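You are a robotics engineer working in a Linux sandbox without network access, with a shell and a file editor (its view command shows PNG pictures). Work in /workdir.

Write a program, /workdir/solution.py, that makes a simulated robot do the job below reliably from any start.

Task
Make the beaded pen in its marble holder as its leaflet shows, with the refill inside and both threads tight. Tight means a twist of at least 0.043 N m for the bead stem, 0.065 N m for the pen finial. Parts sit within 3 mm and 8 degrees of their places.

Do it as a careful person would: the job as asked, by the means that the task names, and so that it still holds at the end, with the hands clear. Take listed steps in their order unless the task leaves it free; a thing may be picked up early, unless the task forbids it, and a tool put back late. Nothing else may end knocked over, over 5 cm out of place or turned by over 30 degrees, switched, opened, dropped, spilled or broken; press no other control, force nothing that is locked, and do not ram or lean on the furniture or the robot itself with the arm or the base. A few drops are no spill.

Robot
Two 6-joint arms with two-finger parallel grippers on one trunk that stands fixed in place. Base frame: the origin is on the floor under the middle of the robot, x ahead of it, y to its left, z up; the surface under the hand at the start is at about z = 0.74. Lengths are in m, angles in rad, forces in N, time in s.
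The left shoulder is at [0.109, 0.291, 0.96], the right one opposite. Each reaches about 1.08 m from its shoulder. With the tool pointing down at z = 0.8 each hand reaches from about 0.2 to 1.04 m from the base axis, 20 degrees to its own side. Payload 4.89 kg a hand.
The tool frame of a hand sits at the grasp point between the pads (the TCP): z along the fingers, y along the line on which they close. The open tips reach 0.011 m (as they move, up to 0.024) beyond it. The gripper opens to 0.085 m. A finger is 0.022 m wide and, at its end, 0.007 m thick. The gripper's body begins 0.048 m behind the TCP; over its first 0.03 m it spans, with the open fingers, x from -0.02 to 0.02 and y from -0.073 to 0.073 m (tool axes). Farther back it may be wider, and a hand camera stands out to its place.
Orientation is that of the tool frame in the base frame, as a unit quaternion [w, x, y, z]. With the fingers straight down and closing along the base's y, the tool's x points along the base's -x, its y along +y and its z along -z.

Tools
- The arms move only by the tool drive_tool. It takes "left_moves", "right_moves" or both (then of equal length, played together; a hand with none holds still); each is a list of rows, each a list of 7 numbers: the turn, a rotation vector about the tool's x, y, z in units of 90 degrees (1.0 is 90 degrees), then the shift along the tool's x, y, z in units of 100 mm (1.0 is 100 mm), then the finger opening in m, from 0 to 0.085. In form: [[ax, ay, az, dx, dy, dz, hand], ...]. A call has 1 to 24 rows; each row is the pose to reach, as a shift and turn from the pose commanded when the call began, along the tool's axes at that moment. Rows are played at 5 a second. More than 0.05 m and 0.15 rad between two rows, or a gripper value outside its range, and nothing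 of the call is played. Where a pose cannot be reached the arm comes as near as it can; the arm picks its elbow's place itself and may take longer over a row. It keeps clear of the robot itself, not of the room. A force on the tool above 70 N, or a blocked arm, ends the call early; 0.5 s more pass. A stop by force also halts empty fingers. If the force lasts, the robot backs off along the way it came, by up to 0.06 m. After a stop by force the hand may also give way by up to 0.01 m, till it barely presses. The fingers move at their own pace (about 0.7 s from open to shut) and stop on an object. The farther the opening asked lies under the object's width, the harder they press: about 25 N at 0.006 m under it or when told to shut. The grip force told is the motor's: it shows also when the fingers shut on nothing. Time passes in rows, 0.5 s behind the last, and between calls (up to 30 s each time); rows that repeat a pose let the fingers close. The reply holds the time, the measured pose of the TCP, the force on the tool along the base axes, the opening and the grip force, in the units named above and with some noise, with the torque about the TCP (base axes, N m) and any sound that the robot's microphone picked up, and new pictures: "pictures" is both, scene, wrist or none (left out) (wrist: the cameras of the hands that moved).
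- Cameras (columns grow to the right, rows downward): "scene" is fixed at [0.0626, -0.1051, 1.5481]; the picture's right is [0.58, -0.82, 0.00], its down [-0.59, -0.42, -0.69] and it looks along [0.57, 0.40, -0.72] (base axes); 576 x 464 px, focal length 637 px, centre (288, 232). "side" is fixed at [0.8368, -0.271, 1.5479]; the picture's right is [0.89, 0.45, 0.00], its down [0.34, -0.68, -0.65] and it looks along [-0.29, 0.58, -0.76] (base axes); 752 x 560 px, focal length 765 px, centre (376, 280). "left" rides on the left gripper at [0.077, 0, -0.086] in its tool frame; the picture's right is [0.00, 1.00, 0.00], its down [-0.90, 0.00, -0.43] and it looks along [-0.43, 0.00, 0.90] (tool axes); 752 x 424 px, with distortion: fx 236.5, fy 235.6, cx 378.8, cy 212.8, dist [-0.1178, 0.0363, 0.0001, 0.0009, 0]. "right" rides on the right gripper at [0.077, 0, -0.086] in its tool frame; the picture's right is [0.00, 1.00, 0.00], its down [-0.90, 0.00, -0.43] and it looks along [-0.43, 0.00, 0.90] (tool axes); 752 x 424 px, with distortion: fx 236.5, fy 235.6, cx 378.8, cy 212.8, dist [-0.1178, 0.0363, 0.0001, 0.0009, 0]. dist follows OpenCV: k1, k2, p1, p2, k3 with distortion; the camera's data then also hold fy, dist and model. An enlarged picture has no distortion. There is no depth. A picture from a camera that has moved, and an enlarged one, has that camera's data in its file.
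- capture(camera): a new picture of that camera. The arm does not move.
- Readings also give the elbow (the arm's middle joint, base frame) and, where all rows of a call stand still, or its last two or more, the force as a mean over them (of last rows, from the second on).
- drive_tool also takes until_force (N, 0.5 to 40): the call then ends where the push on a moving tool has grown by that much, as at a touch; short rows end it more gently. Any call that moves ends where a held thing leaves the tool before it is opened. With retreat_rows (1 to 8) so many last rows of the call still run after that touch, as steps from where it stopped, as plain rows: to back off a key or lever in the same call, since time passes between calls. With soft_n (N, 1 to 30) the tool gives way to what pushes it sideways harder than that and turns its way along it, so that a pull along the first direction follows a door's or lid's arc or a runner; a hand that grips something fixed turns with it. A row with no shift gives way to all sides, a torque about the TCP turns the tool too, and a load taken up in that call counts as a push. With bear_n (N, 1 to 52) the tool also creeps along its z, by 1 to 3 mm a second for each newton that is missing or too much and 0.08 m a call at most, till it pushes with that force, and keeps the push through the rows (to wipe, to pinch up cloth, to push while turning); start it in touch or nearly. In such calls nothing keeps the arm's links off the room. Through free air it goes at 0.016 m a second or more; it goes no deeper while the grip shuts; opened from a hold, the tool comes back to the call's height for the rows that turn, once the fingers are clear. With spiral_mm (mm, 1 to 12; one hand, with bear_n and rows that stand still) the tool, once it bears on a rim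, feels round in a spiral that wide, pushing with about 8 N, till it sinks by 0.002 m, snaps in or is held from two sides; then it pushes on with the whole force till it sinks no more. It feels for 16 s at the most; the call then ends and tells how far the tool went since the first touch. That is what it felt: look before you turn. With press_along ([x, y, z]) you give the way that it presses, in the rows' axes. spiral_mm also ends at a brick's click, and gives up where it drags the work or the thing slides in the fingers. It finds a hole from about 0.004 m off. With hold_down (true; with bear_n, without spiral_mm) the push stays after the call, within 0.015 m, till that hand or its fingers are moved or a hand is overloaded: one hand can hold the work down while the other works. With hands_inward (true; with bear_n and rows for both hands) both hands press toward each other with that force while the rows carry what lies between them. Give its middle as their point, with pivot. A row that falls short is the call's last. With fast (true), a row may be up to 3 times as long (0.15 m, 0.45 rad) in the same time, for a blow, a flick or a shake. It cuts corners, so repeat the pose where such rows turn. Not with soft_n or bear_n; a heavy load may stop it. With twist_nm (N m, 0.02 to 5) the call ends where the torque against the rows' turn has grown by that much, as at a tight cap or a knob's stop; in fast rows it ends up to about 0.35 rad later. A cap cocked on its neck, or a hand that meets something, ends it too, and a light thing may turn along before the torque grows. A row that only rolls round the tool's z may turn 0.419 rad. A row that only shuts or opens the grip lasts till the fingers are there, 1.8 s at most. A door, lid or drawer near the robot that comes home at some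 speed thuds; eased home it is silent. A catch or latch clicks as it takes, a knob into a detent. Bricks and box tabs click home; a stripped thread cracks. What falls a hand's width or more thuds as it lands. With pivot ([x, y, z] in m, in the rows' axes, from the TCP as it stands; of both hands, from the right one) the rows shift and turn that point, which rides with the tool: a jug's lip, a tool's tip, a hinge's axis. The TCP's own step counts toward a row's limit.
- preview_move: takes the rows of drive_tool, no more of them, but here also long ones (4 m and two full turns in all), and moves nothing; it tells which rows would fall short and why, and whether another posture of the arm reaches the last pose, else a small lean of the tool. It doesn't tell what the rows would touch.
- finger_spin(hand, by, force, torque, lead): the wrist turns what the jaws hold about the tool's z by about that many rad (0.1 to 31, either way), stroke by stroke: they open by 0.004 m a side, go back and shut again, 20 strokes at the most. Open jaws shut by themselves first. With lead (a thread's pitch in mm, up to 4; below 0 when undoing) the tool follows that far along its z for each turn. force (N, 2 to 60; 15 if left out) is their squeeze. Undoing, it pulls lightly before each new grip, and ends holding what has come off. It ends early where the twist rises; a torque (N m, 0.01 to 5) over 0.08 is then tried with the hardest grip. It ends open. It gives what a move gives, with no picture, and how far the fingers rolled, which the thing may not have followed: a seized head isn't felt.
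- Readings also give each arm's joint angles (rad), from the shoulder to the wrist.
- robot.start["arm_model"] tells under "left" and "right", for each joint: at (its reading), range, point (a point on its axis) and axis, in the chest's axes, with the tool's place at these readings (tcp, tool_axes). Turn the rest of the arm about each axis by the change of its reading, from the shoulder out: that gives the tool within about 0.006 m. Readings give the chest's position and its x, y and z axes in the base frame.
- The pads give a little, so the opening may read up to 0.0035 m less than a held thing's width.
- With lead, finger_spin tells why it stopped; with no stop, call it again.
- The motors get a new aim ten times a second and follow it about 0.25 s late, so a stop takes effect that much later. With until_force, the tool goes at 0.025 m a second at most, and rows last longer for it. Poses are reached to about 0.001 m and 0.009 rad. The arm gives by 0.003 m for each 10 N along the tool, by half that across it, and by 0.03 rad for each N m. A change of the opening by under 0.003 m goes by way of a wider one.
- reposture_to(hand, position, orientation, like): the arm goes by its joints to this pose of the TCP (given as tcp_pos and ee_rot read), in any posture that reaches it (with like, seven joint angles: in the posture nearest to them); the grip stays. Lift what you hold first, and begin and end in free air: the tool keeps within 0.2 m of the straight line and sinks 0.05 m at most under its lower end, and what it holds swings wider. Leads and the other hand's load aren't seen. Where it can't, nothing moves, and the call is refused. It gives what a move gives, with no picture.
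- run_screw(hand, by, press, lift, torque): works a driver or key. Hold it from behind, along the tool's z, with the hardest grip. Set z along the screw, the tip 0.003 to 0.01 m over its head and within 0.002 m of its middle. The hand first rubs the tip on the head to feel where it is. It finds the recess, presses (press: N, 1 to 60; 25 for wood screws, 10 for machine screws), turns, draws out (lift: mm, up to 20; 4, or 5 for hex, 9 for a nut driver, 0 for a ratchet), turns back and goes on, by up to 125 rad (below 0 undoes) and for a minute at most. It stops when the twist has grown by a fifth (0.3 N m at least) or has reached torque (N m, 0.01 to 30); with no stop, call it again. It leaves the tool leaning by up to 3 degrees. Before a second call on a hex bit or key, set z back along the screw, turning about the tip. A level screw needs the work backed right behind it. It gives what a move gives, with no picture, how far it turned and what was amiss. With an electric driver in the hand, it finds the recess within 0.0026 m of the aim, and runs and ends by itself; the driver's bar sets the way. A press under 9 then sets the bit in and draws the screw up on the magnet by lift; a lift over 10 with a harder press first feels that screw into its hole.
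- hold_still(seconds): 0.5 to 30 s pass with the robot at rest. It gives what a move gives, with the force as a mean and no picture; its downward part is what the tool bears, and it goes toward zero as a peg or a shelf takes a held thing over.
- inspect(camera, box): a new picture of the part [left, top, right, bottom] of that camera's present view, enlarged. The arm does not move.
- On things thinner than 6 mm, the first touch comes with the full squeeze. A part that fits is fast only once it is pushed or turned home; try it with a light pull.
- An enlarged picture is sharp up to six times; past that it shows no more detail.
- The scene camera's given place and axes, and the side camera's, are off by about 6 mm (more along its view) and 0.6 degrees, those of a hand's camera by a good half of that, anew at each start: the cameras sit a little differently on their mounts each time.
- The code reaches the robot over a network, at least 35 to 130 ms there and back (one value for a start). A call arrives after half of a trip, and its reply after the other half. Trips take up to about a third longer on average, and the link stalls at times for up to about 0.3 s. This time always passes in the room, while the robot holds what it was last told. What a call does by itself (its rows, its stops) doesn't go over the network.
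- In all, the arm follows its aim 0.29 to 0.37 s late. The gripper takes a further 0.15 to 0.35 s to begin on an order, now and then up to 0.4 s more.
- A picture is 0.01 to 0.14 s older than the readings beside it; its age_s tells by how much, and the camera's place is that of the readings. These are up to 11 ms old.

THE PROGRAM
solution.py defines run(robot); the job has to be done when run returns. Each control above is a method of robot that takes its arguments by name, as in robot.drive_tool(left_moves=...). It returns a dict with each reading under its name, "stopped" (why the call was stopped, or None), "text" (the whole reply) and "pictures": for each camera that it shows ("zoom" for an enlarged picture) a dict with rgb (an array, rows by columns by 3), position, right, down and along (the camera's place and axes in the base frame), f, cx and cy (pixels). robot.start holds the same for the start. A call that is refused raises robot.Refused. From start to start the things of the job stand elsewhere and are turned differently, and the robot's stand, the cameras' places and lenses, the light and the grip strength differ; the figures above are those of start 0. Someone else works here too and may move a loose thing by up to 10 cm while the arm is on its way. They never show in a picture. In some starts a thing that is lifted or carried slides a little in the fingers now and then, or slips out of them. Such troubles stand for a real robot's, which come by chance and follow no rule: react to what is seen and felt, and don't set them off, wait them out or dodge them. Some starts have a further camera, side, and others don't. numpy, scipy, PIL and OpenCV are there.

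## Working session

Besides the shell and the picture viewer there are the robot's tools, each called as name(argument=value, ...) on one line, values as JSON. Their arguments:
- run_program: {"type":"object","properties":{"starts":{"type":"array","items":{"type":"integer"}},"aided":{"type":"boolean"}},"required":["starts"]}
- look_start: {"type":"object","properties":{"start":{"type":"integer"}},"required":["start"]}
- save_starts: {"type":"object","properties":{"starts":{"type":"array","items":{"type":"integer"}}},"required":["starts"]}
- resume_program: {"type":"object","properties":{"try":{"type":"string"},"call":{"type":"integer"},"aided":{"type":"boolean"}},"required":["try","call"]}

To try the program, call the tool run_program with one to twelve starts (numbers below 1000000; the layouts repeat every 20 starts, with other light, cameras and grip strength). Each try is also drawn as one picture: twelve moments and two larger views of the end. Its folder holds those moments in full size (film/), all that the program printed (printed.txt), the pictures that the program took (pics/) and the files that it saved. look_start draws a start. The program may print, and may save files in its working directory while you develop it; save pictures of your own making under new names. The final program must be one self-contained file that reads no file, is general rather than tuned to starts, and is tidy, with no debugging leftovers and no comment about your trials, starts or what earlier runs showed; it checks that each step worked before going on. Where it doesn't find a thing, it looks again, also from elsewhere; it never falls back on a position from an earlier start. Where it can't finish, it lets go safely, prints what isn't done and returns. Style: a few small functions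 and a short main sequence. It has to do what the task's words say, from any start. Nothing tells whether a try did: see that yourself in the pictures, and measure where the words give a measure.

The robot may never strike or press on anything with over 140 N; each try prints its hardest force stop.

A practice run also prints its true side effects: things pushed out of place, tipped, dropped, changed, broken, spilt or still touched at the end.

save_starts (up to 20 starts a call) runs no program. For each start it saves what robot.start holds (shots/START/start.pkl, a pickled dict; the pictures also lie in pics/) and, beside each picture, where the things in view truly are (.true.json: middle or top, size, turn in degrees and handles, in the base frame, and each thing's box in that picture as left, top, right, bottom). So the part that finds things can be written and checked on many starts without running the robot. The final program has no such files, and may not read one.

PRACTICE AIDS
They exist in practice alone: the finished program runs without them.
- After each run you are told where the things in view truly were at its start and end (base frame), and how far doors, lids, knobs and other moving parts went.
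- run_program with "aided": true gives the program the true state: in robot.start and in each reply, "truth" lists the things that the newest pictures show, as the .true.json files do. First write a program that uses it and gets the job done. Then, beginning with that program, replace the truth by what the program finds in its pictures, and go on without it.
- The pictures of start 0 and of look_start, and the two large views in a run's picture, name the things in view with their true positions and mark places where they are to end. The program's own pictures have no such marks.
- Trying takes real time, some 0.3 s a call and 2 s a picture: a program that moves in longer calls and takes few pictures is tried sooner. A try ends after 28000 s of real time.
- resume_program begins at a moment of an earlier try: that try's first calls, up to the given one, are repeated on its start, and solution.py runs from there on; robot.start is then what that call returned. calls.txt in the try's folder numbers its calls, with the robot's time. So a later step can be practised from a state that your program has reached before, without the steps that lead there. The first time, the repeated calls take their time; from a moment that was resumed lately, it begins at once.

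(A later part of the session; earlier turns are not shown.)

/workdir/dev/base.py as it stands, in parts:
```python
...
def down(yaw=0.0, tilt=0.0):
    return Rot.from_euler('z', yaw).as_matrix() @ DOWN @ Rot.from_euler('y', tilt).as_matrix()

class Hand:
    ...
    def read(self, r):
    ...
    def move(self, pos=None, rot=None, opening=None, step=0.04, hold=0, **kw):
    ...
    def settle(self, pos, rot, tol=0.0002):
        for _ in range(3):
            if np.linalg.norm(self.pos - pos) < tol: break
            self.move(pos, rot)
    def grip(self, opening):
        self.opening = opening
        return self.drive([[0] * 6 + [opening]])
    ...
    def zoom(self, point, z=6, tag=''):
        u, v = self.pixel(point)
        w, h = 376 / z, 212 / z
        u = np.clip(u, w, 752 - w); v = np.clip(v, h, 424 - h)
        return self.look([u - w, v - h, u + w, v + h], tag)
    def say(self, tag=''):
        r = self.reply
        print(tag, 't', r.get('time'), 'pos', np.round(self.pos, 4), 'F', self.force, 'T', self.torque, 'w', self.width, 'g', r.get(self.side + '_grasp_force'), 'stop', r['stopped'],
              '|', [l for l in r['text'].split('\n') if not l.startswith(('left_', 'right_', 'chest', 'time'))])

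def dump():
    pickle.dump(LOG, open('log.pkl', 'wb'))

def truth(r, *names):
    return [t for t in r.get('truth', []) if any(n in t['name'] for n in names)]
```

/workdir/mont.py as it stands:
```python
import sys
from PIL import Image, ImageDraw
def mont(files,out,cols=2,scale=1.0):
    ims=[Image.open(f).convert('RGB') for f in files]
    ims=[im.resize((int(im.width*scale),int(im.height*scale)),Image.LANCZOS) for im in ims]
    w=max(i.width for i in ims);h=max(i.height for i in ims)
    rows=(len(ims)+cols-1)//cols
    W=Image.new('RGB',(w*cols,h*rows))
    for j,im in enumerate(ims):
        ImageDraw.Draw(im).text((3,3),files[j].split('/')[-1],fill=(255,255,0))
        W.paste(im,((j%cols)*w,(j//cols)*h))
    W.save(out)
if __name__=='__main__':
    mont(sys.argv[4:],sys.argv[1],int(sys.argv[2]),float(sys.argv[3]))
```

run_program(starts=[0], aided=true)

```text
start 0: the program ran to its end; ended at 69 s after 70 calls; force stops 0; side effects: none; picture: runs/003_start0/film.png
truly, at the start (base frame, m): pen barrel middle [0.691, 0.394, 0.783], turned -74.0 degrees; ink refill middle [0.648, 0.382, 0.777], turned -74.0 degrees; brass spacer bead middle [0.622, 0.105, 0.744], turned 107.0 degrees; teal clay bead middle [0.721, 0.248, 0.745], turned 135.0 degrees; pink clay bead middle [0.599, 0.034, 0.746], turned 158.0 degrees; daisy clay bead middle [0.718, 0.092, 0.748], turned 82.0 degrees; purple clay bead middle [0.668, 0.126, 0.746], turned 6.0 degrees; white clay bead middle [0.479, 0.246, 0.745], turned 58.0 degrees; brass spacer bead middle [0.456, 0.16, 0.744], turned 58.0 degrees; bead stem middle [0.605, 0.369, 0.818], turned -74.0 degrees; pen finial middle [0.541, 0.265, 0.747], turned -136.0 degrees; earring box middle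 [0.525, -0.058, 0.749], turned -86.0 degrees; pink mailer left inner wall middle [0.543, -0.143, 0.741], turned to -0.0 degrees (shut 90.0, open 0.0); pendant box middle [0.635, -0.058, 0.749], turned -86.0 degrees; pink mailer left wall top middle [0.543, -0.174, 0.741], turned to -0.0 degrees (shut 90.0, open 0.0); pen parts block middle [0.648, 0.382, 0.757], turned -74.0 degrees
truly, at the end (base frame, m): pen barrel middle [0.693, 0.393, 0.783], turned -74.0 degrees; ink refill middle [0.65, 0.381, 0.777], turned -62.0 degrees; brass spacer bead middle [0.622, 0.105, 0.744], turned 107.0 degrees; teal clay bead middle [0.721, 0.248, 0.745], turned 135.0 degrees; pink clay bead middle [0.599, 0.034, 0.746], turned 158.0 degrees; daisy clay bead middle [0.718, 0.092, 0.748], turned 82.0 degrees; purple clay bead middle [0.668, 0.126, 0.746], turned 6.0 degrees; white clay bead middle [0.479, 0.246, 0.745], turned 58.0 degrees; brass spacer bead middle [0.456, 0.16, 0.744], turned 58.0 degrees; bead stem middle [0.647, 0.388, 0.778], turned -66.0 degrees; pen finial middle [0.541, 0.265, 0.747], turned -136.0 degrees; marble pen holder middle [0.635, 0.23, 0.761], turned -90.0 degrees; earring box middle [0.525, -0.058, 0.749], turned -86.0 degrees; pink mailer left inner wall middle [0.543, -0.143, 0.741], turned to -0.0 degrees (shut 90.0, open 0.0); pendant box middle [0.635, -0.058, 0.749], turned -86.0 degrees; pink mailer left wall top middle [0.543, -0.174, 0.741], turned to -0.0 degrees (shut 90.0, open 0.0)
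truly, parts that move: pink mailer left inner wall turns from 90 (shut) to 0 (open) degrees: -0 at the start, -0 to -0 on the way, -0 at the end; pink mailer left wall top turns from 90 (shut) to 0 (open) degrees: -0 at the start, -0 to -0 on the way, -0 at the end
e-04  1.00000194e+00  7.28857057e-04]
mv t 14.8 pos [0.5798 0.2489 1.0013] F [0.2 0.8 0.2] T [0.01 0.01 0.  ] w 0.0851 g 0.1 stop None | ["left joints allow a turn about the tool's z of: [1.396, -4.538]"]
time: 14.8
left_tcp_pos: [0.5798, 0.2489, 1.0013]
left_ee_rot: [0.002, 0.707, 0.707, 0.0]
left_force: [0.2, 0.8, 0.2]
left_ft_torque: [0.01, 0.01, 0.0]
left_gripper_width: 0.0851
left_grasp_force: 0.1
left_joint angles: [0.068, 0.147, 0.0, 1.782, 1.934, 1.567, -1.503]
left_elbow: [0.1247, 0.409, 1.3812]
right_tcp_pos: [0.5522, -0.0964, 1.0007]
right_ee_rot: [0.0, 0.0, 1.0, 0.0]
right_force: [-0.5, 0.0, -0.1]
right_ft_torque: [-0.02, -0.01, -0.04]
right_gripper_width: 0.0852
right_grasp_force: 0.0
right_joint angles: [0.353, 0.246, 0.0, 1.662, 1.908, 1.571, 0.353]
right_elbow: [0.1558, -0.3802, 1.375]
left joints allow a turn about the tool's z of: [1.396, -4.538]
chest position: [0.0002, -0.0002, 0.96]
chest axes: [[1.0, 0.0, 0.0], [0.0, 1.0, 0.0], [0.0, 0.0, 1.0]]
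mv2 t 15.8 pos [0.5798 0.2506 1.0001] F [-0.1  0.1  0.2] T [-0.01  0.   -0.01] w 0.0851 g 0.1 stop None | ["left joints allow a turn about the tool's z of: [1.396, -4.538]"]
still t 16.8 pos [0.5798 0.2505 1.0001] F [ 0.9 -0.3 -0.5] T [ 0.    0.02 -0.01] w 0.0851 g 0.1 stop None | []
[ 0.07715641  0.00068717 -0.0862161 ] [-4.32150586e-01 -8.98827258e-04  9.01835436e-01] [4.95553502e-04 1.00000889e+00 1.25632565e-03]
 t 24.3 pos [0.6349 0.2309 0.8226] F [-1.1 -0.7 -0.5] T [0.   0.01 0.01] w 0.0851 g 0.1 stop None | ["left joints allow a turn about the tool's z of: [3.142, -2.967]"]
[ 7.63301545e-02  6.93559371e-05 -8.61535995e-02] [-4.30109761e-01 -2.09303898e-04  9.02766819e-01] [-8.98116621e-04  1.00002520e+00 -9.22270855e-05]
 t 30.3 pos [0.635  0.2301 0.8224] F [ 0.  -0.2  0.3] T [0.   0.01 0.03] w 0.0851 g 0.2 stop None | ["left joints allow a turn about the tool's z of: [4.712, -1.396]"]
[ 0.0766221  -0.00051984 -0.08649066] [-4.28681714e-01  3.91637017e-04  9.03416933e-01] [-1.19032410e-03  1.00002151e+00 -8.69892501e-04]
 t 38.5 pos [0.6351 0.2297 0.8226] F [ 0.1  0.  -0.2] T [ 0.04 -0.01  0.  ] w 0.0851 g 0.1 stop None | ["left joints allow a turn about the tool's z of: [1.571, -4.538]"]
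[ 0.07717243  0.00041934 -0.08595802] [-4.31459670e-01 -7.31343239e-04  9.02094030e-01] [6.81245911e-04 1.00000591e+00 1.18225780e-03]
 t 69.2 pos [0.456  0.1616 0.8938] F [ 0.3  0.  -0.4] T [ 0.01  0.   -0.01] w 0.0 g 19.4 stop None | ["left joints allow a turn about the tool's z of: [3.316, -2.618]"]
```

```bash
cd /workdir; R=runs/003_start0; ls $R $R/pics | grep -v json | tr '\n' ' '; grep -E "^(mv|still|\[)" $R/printed.txt | cut -c1-120; python3 mont.py pics/m.png 3 0.85 $(ls $R/pics/*.png | tail -n +5 | head -12)
```

```text
runs/003_start0: calls.txt film film.png log.pkl pics printed.txt solution.py  runs/003_start0/pics: 000_left.png 000_right.png 000_scene.png 000_side.png 004_left.png 005_zoom.png 010_left.png 011_zoom.png 016_left.png 017_zoom.png 024_left.png 025_zoom.png 031_left.png 032_zoom.png 038_left.png 039_zoom.png 044_left.png 045_zoom.png 046_zoom.png 051_left.png 052_zoom.png 053_zoom.png 058_left.png 059_zoom.png 060_zoom.png 066_left.png 067_zoom.png 071_left.png 072_zoom.png 075_left.png 076_zoom.png 080_left.png 081_zoom.png mv t 2.2 pos [0.5793 0.2508 0.9985] F [ 0.2 -0.2 -0.6] T [ 0.05  0.03 -0.01] w 0.0851 g 0.1 stop None | ["left joints al
mv2 t 3.1 pos [0.5803 0.2499 1.001 ] F [-0.3 -0.3 -0.6] T [-0.02  0.02 -0.02] w 0.0851 g 0.1 stop None | ["left joints a
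still t 4.2 pos [0.5803 0.2499 1.001 ] F [ 0.  -0.6  0. ] T [-0.01  0.02 -0.01] w 0.0851 g 0.0 stop None | []
[ 0.0766  0.0003 -0.0862] [-0.43   -0.001   0.9028] [-6.e-04  1.e+00  8.e-04]
mv t 7.4 pos [0.5803 0.249  0.9998] F [-0.1 -0.6 -0.3] T [ 0.01 -0.03  0.  ] w 0.0851 g 0.1 stop None | ["left joints al
mv2 t 8.3 pos [0.5804 0.2507 1.    ] F [-0.3 -0.5  0.3] T [-0.02  0.    0.03] w 0.0851 g 0.1 stop None | ["left joints a
still t 9.4 pos [0.5804 0.2506 1.    ] F [ 0.2  0.4 -0.2] T [-0.02 -0.01  0.  ] w 0.0851 g 0.1 stop None | []
[ 0.0767     -0.00035615 -0.08620135] [-0.43       -0.00105389  0.90280063] [-8.00000000e-04  1.00000194e+00  7.28857057
mv t 14.8 pos [0.5798 0.2489 1.0013] F [0.2 0.8 0.2] T [0.01 0.01 0.  ] w 0.0851 g 0.1 stop None | ["left joints allow a
mv2 t 15.8 pos [0.5798 0.2506 1.0001] F [-0.1  0.1  0.2] T [-0.01  0.   -0.01] w 0.0851 g 0.1 stop None | ["left joints 
still t 16.8 pos [0.5798 0.2505 1.0001] F [ 0.9 -0.3 -0.5] T [ 0.    0.02 -0.01] w 0.0851 g 0.1 stop None | []
[ 0.07715641  0.00068717 -0.0862161 ] [-4.32150586e-01 -8.98827258e-04  9.01835436e-01] [4.95553502e-04 1.00000889e+00 1
[ 7.63301545e-02  6.93559371e-05 -8.61535995e-02] [-4.30109761e-01 -2.09303898e-04  9.02766819e-01] [-8.98116621e-04  1.
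[ 0.0766221  -0.00051984 -0.08649066] [-4.28681714e-01  3.91637017e-04  9.03416933e-01] [-1.19032410e-03  1.00002151e+00
[ 0.07717243  0.00041934 -0.08595802] [-4.31459670e-01 -7.31343239e-04  9.02094030e-01] [6.81245911e-04 1.00000591e+00 1
```

View /workdir/pics/m.png

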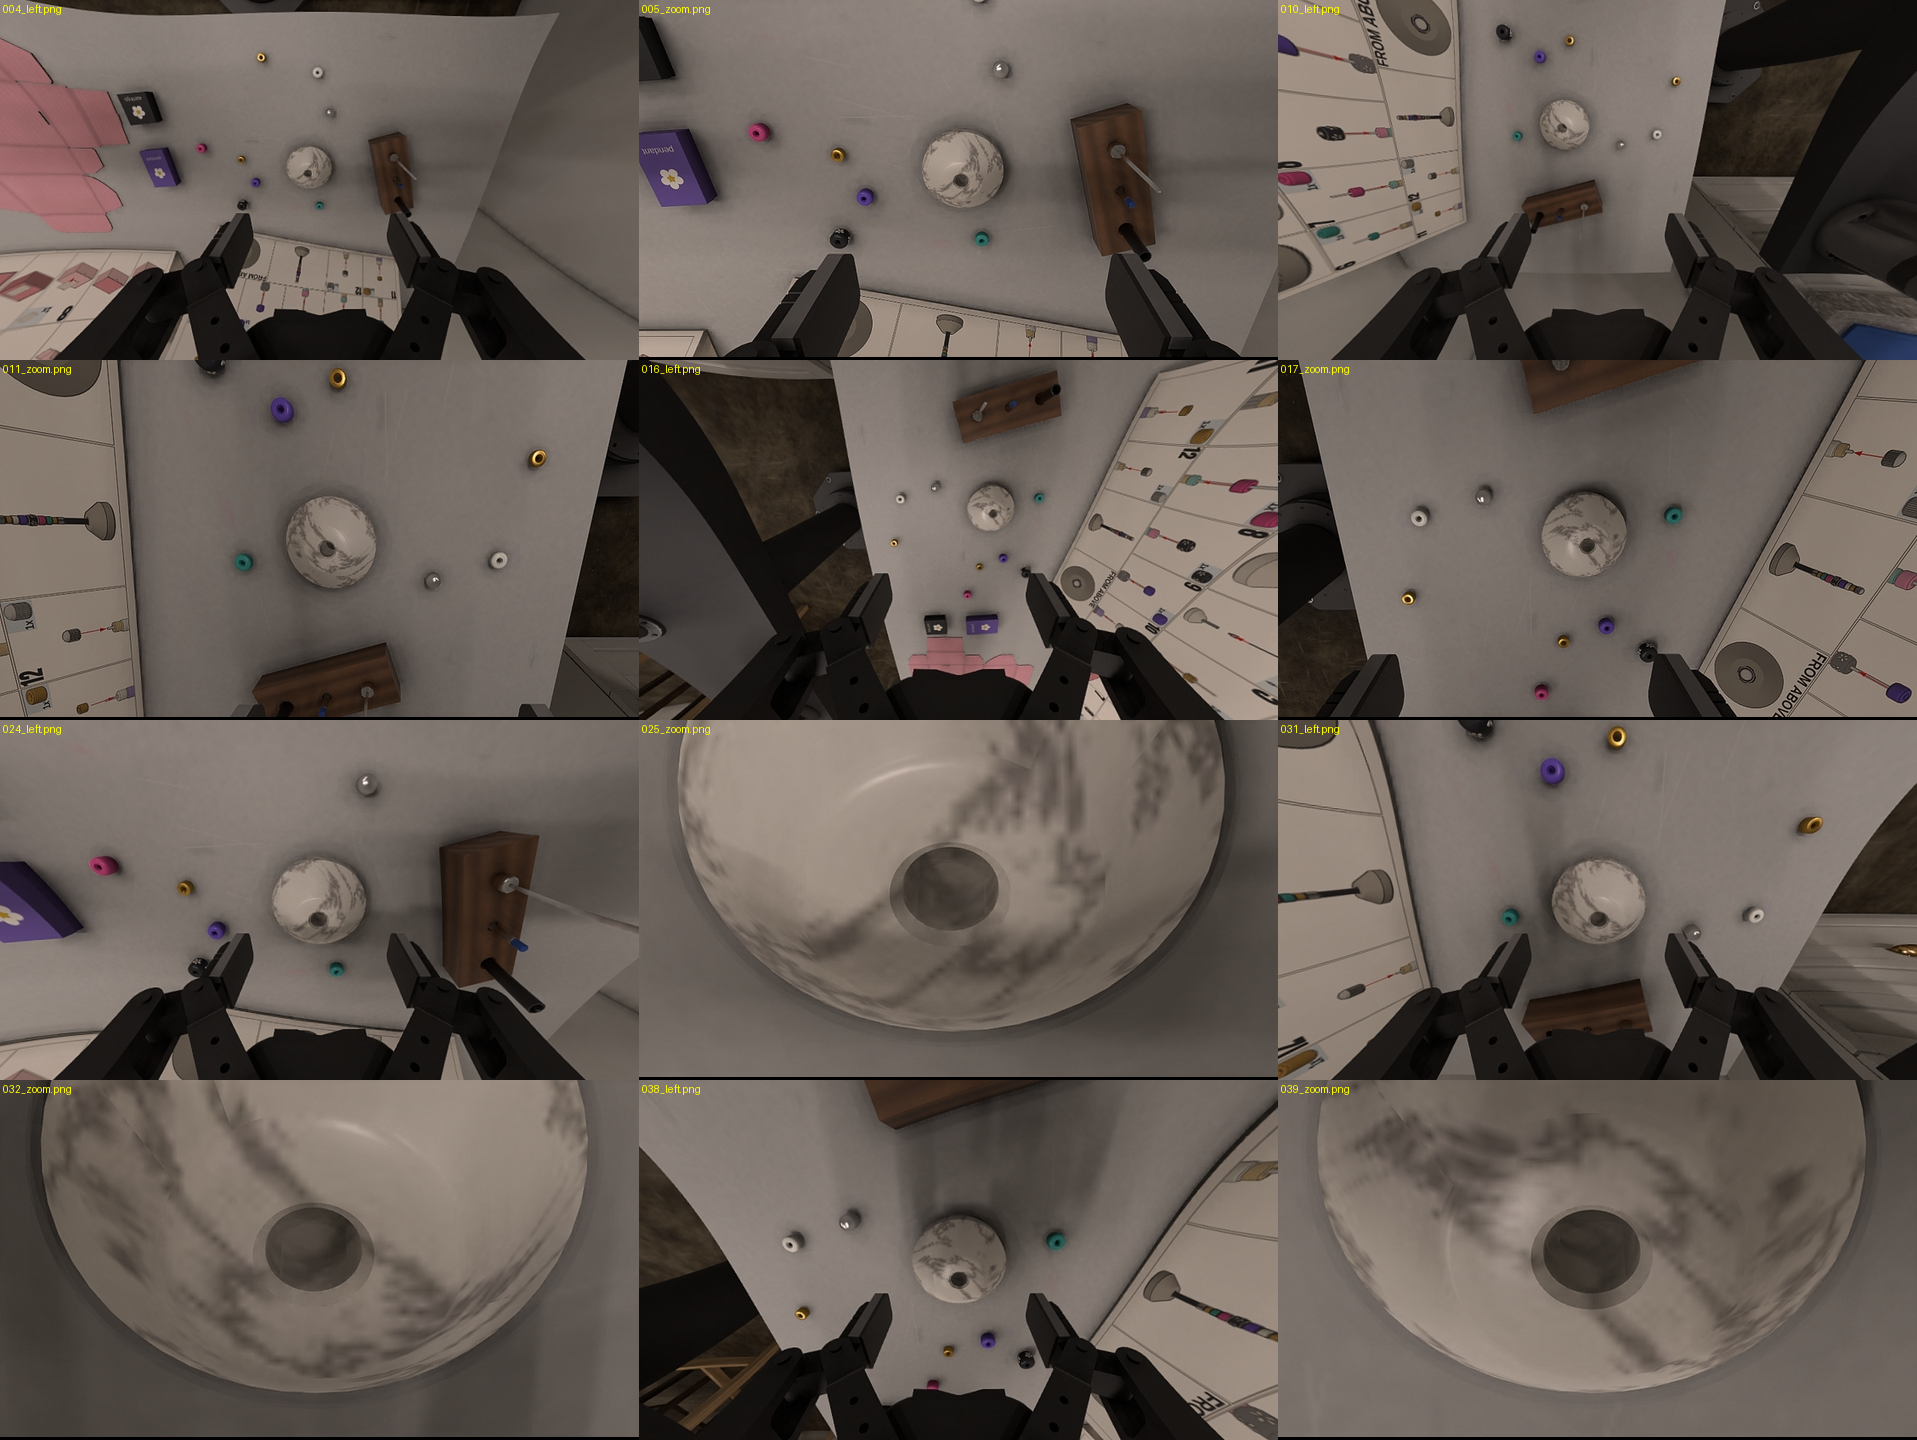

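```bash
cd /workdir; R=runs/003_start0/pics; python3 mont.py pics/m.png 3 0.8 $R/{045,046,052,053,067,072,076,081}_zoom.png $R/080_left.png
```

```text
(no output)
```

View /workdir/pics/m.png

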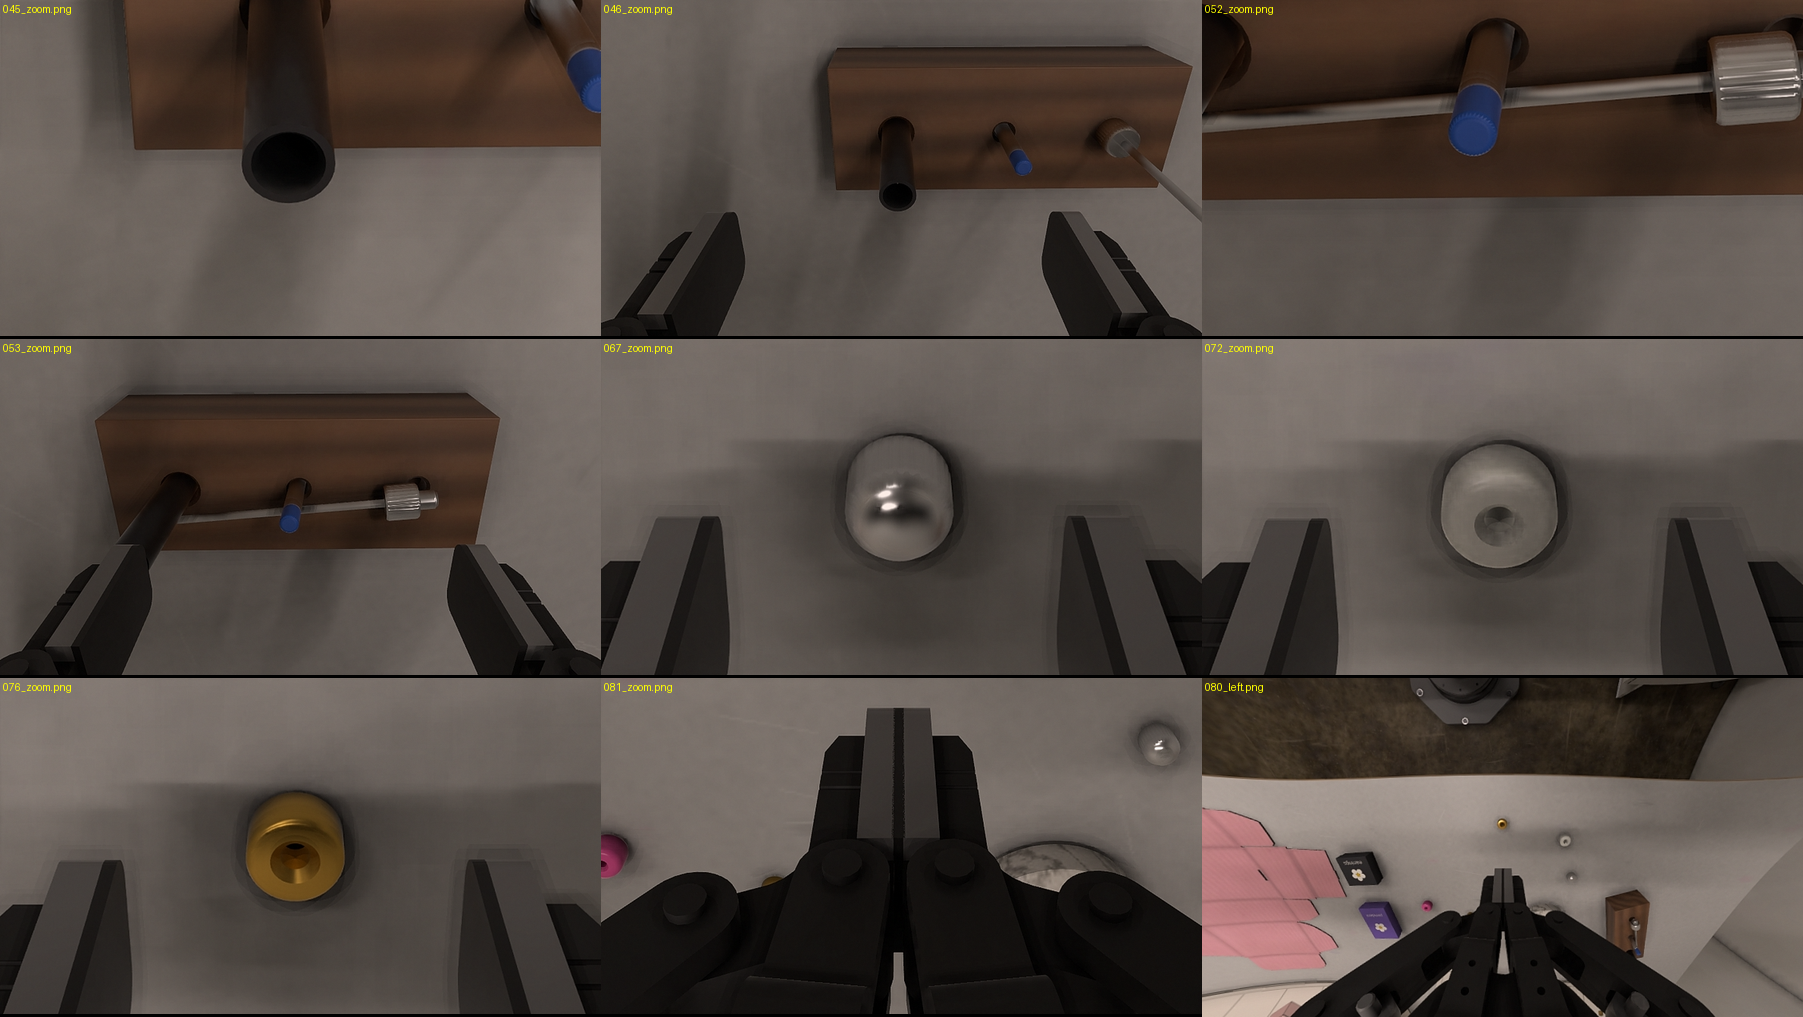

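```bash
cd /workdir; cat >> dev/base.py <<'E'

def spy(robot, point, cam='side', half=0.07):
    p = robot.start['pictures'][cam] if cam in robot.start.get('pictures', {}) else robot.capture(camera=cam)['pictures'][cam]
    d = np.asarray(point) - p['position']; z = d @ p['along']
    u, v = p['cx'] + p['f'] * d @ p['right'] / z, p['cy'] + p['f'] * d @ p['down'] / z
    h = half * p['f'] / z
    H, W = p['rgb'].shape[:2]
    r = robot.inspect(camera=cam, box=[int(max(0, u - h * 1.3)), int(max(0, v - h)), int(min(W, u + h * 1.3)), int(min(H, v + h))])
    return r

def tell(r, *names):
    for t in truth(r, *names): print('   truth', t['name'], t['centre'], 'yaw', t.get('yaw'), 'tilt', t.get('tilt'), t.get('foot_top_z'))
E
sed -i "s/if not l.startswith(('left_', 'right_', 'chest', 'time'))/if not l.startswith(('left_', 'right_', 'chest', 'time', 'left joints', 'right joints'))/" dev/base.py
cat > dev/e2.py <<'E'
def run(robot):
    L = Hand(robot, 'left')
    T = {t['name']: np.array(t['centre']) for t in robot.start['truth']}
    H = np.array([0.635, 0.23, 0.782])
    R = down(0.28 + 0.4)
    def fetch(n, z, w):
        P = T[n]
        L.move(np.r_[P[:2], 0.93], R, opening=0.03)
        L.move(np.r_[P[:2], z], R); L.settle(np.r_[P[:2], z], R); L.say('at ' + n)
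        L.zoom(L.pos - [0, 0, 0.015], 4, n + ' open')
        L.grip(0.0); L.say('grip')
        L.move(L.pos + [0, 0, 0.05], R, step=0.01); L.say('lift')
        L.move(np.r_[P[:2], 0.93], R)
        L.zoom(L.pos - [0, 0, 0.04], 3, n + ' held')
    fetch('pen barrel', 0.826, 0.012)
    P = np.r_[H[:2], 0.826 + 0.038 + 0.004]
    L.move(np.r_[H[:2], 0.93], R); L.move(P, R); L.settle(P, R); L.say('over')
    L.zoom(H + [0, 0, 0.01], 5, 'barrel over')
    for k in range(5):
        L.move(L.pos - [0, 0, 0.01], R, step=0.002, until_force=6); L.say('down')
        if L.reply['stopped']: break
    tell(spy(robot, H + [0, 0, 0.03]), 'barrel', 'holder')
    L.move(L.pos - [0, 0, 0.01], R, step=0.001, until_force=15); L.say('push')
    tell(spy(robot, H + [0, 0, 0.03]), 'barrel', 'holder')
    L.grip(0.03); L.say('open')
    L.move(L.pos + [0, 0, 0.04], R); L.zoom(H + [0, 0, 0.03], 4, 'barrel in')
    L.move(np.r_[H[:2], 0.93], R)
    r = spy(robot, H + [0, 0, 0.03]); tell(r, 'barrel', 'holder')
    top = truth(r, 'barrel')[0]['foot_top_z'][1]
    fetch('ink refill', 0.813, 0.006)
    P = np.r_[H[:2], top + 0.063 + 0.004]
    L.move(np.r_[H[:2], 0.93], R); L.move(P, R); L.settle(P, R); L.say('over')
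    L.zoom(np.r_[H[:2], top + 0.01], 5, 'refill over')
    L.move(np.r_[H[:2], top + 0.026], R, step=0.004, until_force=3); L.say('down')
    tell(spy(robot, H + [0, 0, 0.05]), 'barrel', 'refill')
    L.grip(0.03); L.say('open')
    L.move(L.pos + [0, 0, 0.02], R); L.zoom(np.r_[H[:2], top], 6, 'refill in')
    L.move(np.r_[H[:2], 0.93], R)
    tell(spy(robot, H + [0, 0, 0.05]), 'barrel', 'refill')
    fetch('bead stem', 0.86, 0.003)
    P = np.r_[H[:2], top + 0.093 + 0.004]
    L.move(np.r_[H[:2], 0.94], R); L.move(P, R); L.settle(P, R); L.say('over')
    L.zoom(np.r_[H[:2], top + 0.01], 6, 'stem over')
    L.move(L.pos - [0, 0, 0.015], R, step=0.001, until_force=3); L.say('down')
    tell(spy(robot, H + [0, 0, 0.07]), 'barrel', 'stem')
    L.zoom(np.r_[H[:2], top + 0.01], 6, 'stem on')
    dump()
E
cat dev/base.py dev/e2.py > solution.py
```

```text
(no output)
```

run_program(starts=[0], aided=true)

```text
start 0: the program ran to its end; ended at 73 s after 71 calls; force stops 0; side effects: pn stem is still touched; picture: runs/004_start0/film.png
truly, at the start (base frame, m): pen barrel middle [0.691, 0.394, 0.783], turned -74.0 degrees; ink refill middle [0.648, 0.382, 0.777], turned -74.0 degrees; brass spacer bead middle [0.622, 0.105, 0.744], turned 107.0 degrees; teal clay bead middle [0.721, 0.248, 0.745], turned 135.0 degrees; pink clay bead middle [0.599, 0.034, 0.746], turned 158.0 degrees; daisy clay bead middle [0.718, 0.092, 0.748], turned 82.0 degrees; purple clay bead middle [0.668, 0.126, 0.746], turned 6.0 degrees; white clay bead middle [0.479, 0.246, 0.745], turned 58.0 degrees; brass spacer bead middle [0.456, 0.16, 0.744], turned 58.0 degrees; bead stem middle [0.605, 0.369, 0.818], turned -74.0 degrees; pen finial middle [0.541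, 0.265, 0.747], turned -136.0 degrees; earring box middle [0.525, -0.058, 0.749], turned -86.0 degrees; pink mailer left inner wall middle [0.543, -0.143, 0.741], turned to -0.0 degrees (shut 90.0, open 0.0); pendant box middle [0.635, -0.058, 0.749], turned -86.0 degrees; pink mailer left wall top middle [0.543, -0.174, 0.741], turned to -0.0 degrees (shut 90.0, open 0.0); pen parts block middle [0.648, 0.382, 0.757], turned -74.0 degrees
truly, at the end (base frame, m): pen barrel middle [0.635, 0.23, 0.785], turned -77.0 degrees; ink refill middle [0.634, 0.23, 0.786], turned -75.0 degrees; brass spacer bead middle [0.622, 0.105, 0.744], turned 107.0 degrees; teal clay bead middle [0.721, 0.248, 0.745], turned 135.0 degrees; pink clay bead middle [0.599, 0.034, 0.746], turned 158.0 degrees; daisy clay bead middle [0.718, 0.092, 0.748], turned 82.0 degrees; purple clay bead middle [0.668, 0.126, 0.746], turned 6.0 degrees; white clay bead middle [0.479, 0.246, 0.745], turned 58.0 degrees; brass spacer bead middle [0.456, 0.16, 0.744], turned 58.0 degrees; bead stem middle [0.634, 0.23, 0.872], turned -74.0 degrees; pen finial middle [0.541, 0.265, 0.747], turned -136.0 degrees; marble pen holder middle [0.635, 0.23, 0.761], turned -90.0 degrees; pen parts block middle [0.647, 0.381, 0.757], turned -74.0 degrees; earring box middle [0.525, -0.058, 0.749], turned -86.0 degrees; pink mailer left inner wall middle [0.543, -0.143, 0.741], turned to -0.0 degrees (shut 90.0, open 0.0); pendant box middle [0.635, -0.058, 0.749], turned -86.0 degrees
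truly, parts that move: pink mailer left inner wall turns from 90 (shut) to 0 (open) degrees: -0 at the start, -0 to -0 on the way, -0 at the end; pink mailer left wall top turns from 90 (shut) to 0 (open) degrees: -0 at the start, -0 to -0 on the way, -0 at the end
h t 28.1 pos [0.6352 0.2303 0.8241] F [-0.1  0.4 14. ] T [0.01 0.03 0.01] w 0.012 g 25.2 stop None | []
   truth pen barrel [0.635, 0.23, 0.785] yaw -76.0 tilt 1 [0.746, 0.824]
   truth marble pen holder [0.635, 0.23, 0.761] yaw -90.0 tilt 0 [0.74, 0.782]
open t 30.1 pos [0.6351 0.2303 0.8241] F [-0.6  0.2 -0.4] T [ 0.   -0.01  0.01] w 0.0301 g 0.0 stop None | []
   truth pen barrel [0.635, 0.23, 0.785] yaw -76.0 tilt 0 [0.746, 0.824]
   truth marble pen holder [0.635, 0.23, 0.761] yaw -90.0 tilt 0 [0.74, 0.782]
at ink refill t 38.0 pos [0.6487 0.3814 0.813 ] F [-0.2  0.2  0.5] T [ 0.02  0.01 -0.02] w 0.0301 g 0.1 stop None | []
grip t 39.6 pos [0.6486 0.3814 0.813 ] F [-0.1 -1.   0.1] T [-0.01  0.03  0.01] w 0.0058 g 24.1 stop None | []
lift t 41.5 pos [0.6481 0.3818 0.8616] F [-0.8 -0.5 -0.1] T [ 0.02  0.   -0.02] w 0.0058 g 24.0 stop None | []
over t 48.0 pos [0.6353 0.2304 0.8909] F [-0.2 -0.2  0.7] T [-0.01  0.    0.  ] w 0.0058 g 23.4 stop None | []
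down t 51.0 pos [0.6346 0.2292 0.849 ] F [-0.3 -0.3 -0.2] T [ 0.01  0.02 -0.04] w 0.0058 g 24.1 stop None | []
   truth pen barrel [0.635, 0.229, 0.785] yaw -77.0 tilt 2 [0.746, 0.824]
   truth ink refill [0.634, 0.228, 0.814] yaw -74.0 tilt 0 [0.786, 0.841]
open t 52.4 pos [0.6346 0.2292 0.849 ] F [ 0.1 -0.3  0.5] T [-0.03  0.    0.03] w 0.0302 g 0.2 stop None | []
   truth pen barrel [0.635, 0.23, 0.785] yaw -77.0 tilt 1 [0.746, 0.824]
   truth ink refill [0.635, 0.229, 0.786] yaw -74.0 tilt 1 [0.759, 0.814]
at bead stem t 60.2 pos [0.6049 0.3697 0.8595] F [-0.6 -0.2 -0.2] T [-0.02  0.01  0.01] w 0.0302 g 0.0 stop None | []
grip t 61.8 pos [0.6049 0.3697 0.8594] F [0.5 0.  0.3] T [ 0.03  0.   -0.02] w 0.0027 g 19.4 stop None | []
lift t 63.7 pos [0.6064 0.3695 0.9102] F [-0.2 -0.7 -0.6] T [0.   0.02 0.  ] w 0.0027 g 19.6 stop None | []
over t 69.8 pos [0.635  0.2307 0.9219] F [ 0.5 -0.6 -0.3] T [0.02 0.01 0.  ] w 0.0027 g 19.2 stop None | []
down t 73.1 pos [0.6356 0.2303 0.9124] F [1.7 0.2 1.1] T [-0.04 -0.07  0.01] w 0.0027 g 19.4 stop stopped in row 13 (left hand): the force on the tool changed by as much as was asked; the commanded pose now lies on the row's line, as far along as the tool got | ["stopped in row 13 (left hand): the force on the tool changed by as much as was asked; the commanded pose now lies on the row's line, as far along as the tool got"]
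   truth pen barrel [0.635, 0.23, 0.785] yaw -77.0 tilt 0 [0.746, 0.824]
   truth bead stem [0.634, 0.23, 0.872] yaw -74.0 tilt 0 [0.82, 0.923]
```

```bash
cd /workdir; R=runs/004_start0; head -16 $R/printed.txt | cut -c1-200; tail -3 $R/calls.txt; python3 mont.py pics/m.png 4 0.62 $(ls $R/pics/*.png | tail -n +5)
```

```text
at pen barrel t 6.0 pos [0.6919 0.3942 0.8262] F [-0.5  0.1  0.2] T [-0.01  0.02 -0.01] w 0.0305 g 0.1 stop None | []
grip t 7.3 pos [0.6914 0.3939 0.8253] F [-0.3 -0.3  0.5] T [-0.02  0.02 -0.01] w 0.012 g 24.9 stop None | []
lift t 9.2 pos [0.6906 0.3947 0.8753] F [-0.1 -1.  -0.2] T [-0.03  0.01  0.  ] w 0.012 g 24.8 stop None | []
over t 16.0 pos [0.6344 0.2307 0.8685] F [0.  0.2 0. ] T [0.01 0.   0.03] w 0.012 g 24.5 stop None | []
down t 18.0 pos [0.6343 0.2303 0.858 ] F [-0.6  0.9 -1. ] T [ 0.01 -0.02 -0.01] w 0.012 g 24.7 stop None | []
down t 19.9 pos [0.6344 0.2303 0.8479] F [0.4 0.  0.2] T [-0.02  0.04 -0.05] w 0.012 g 25.3 stop None | []
down t 21.8 pos [0.634  0.2299 0.8388] F [ 3.4 -2.3  1.8] T [-0.1  -0.18 -0.02] w 0.012 g 25.1 stop None | []
down t 23.7 pos [0.6344 0.2297 0.8278] F [ 0.8  0.3 -0.9] T [ 0.02 -0.03  0.  ] w 0.012 g 24.9 stop None | []
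down t 25.1 pos [0.6345 0.2296 0.8271] F [-0.5 -0.7  0.6] T [-0.01 -0.05  0.02] w 0.012 g 24.7 stop stopped in row 4 (left hand): the force on the tool changed by as much as was asked; the commanded p
   truth pen barrel [0.635, 0.23, 0.785] yaw -74.0 tilt 0 [0.746, 0.824]
   truth marble pen holder [0.635, 0.23, 0.761] yaw -90.0 tilt 0 [0.74, 0.782]
push t 28.1 pos [0.6352 0.2303 0.8241] F [-0.1  0.4 14. ] T [0.01 0.03 0.01] w 0.012 g 25.2 stop None | []
   truth pen barrel [0.635, 0.23, 0.785] yaw -76.0 tilt 1 [0.746, 0.824]
   truth marble pen holder [0.635, 0.23, 0.761] yaw -90.0 tilt 0 [0.74, 0.782]
open t 30.1 pos [0.6351 0.2303 0.8241] F [-0.6  0.2 -0.4] T [ 0.   -0.01  0.01] w 0.0301 g 0.0 stop None | []
   truth pen barrel [0.635, 0.23, 0.785] yaw -76.0 tilt 0 [0.746, 0.824]
69 73.1 s drive_tool
70 73.1 s inspect
71 73.2 s inspect
```

View /workdir/pics/m.png

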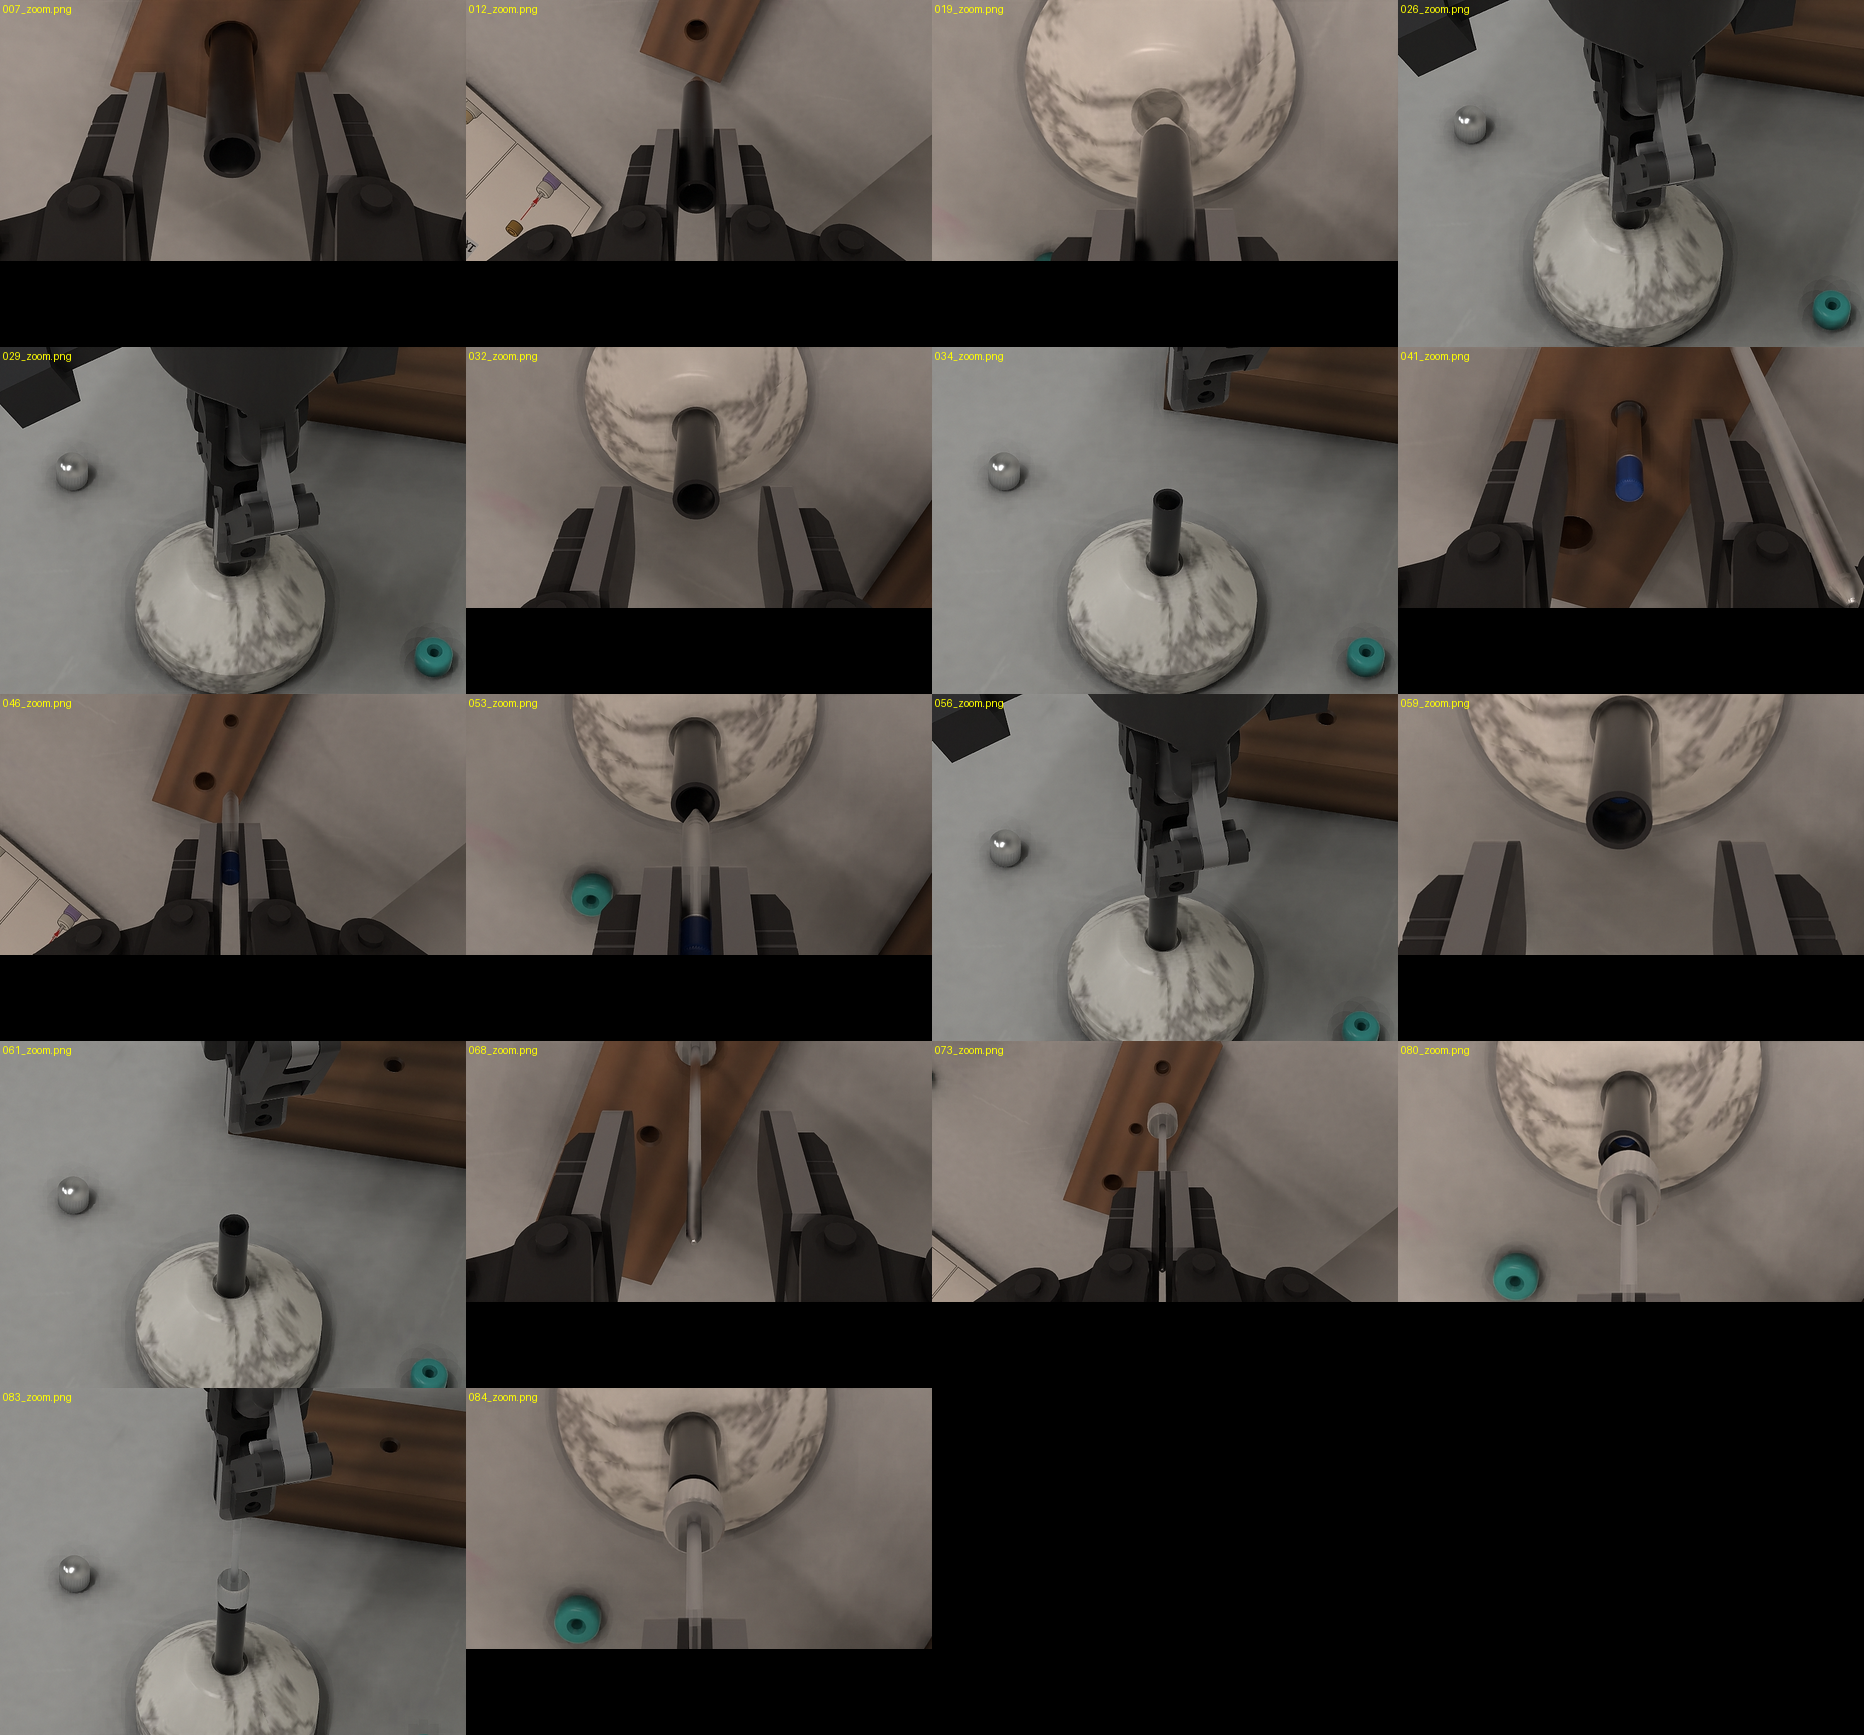

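```bash
cd /workdir; cat > dev/e3.py <<'E'
def run(robot):
    L = Hand(robot, 'left') if 'left_tcp_pos' in robot.start else None
    H = np.array([0.635, 0.23, 0.782])
    for k in range(4):
        r = L.read(robot.finger_spin(hand='left', by=4.0, force=30, lead=1.0)); L.say('spin')
        r = spy(robot, H + [0, 0, 0.07]); tell(r, 'barrel', 'stem', 'holder')
    L.zoom(H + [0, 0, 0.05], 6, 'stem on')
    print(L.reply['text'])
E
cat dev/base.py dev/e3.py > solution.py
```

```text
(no output)
```

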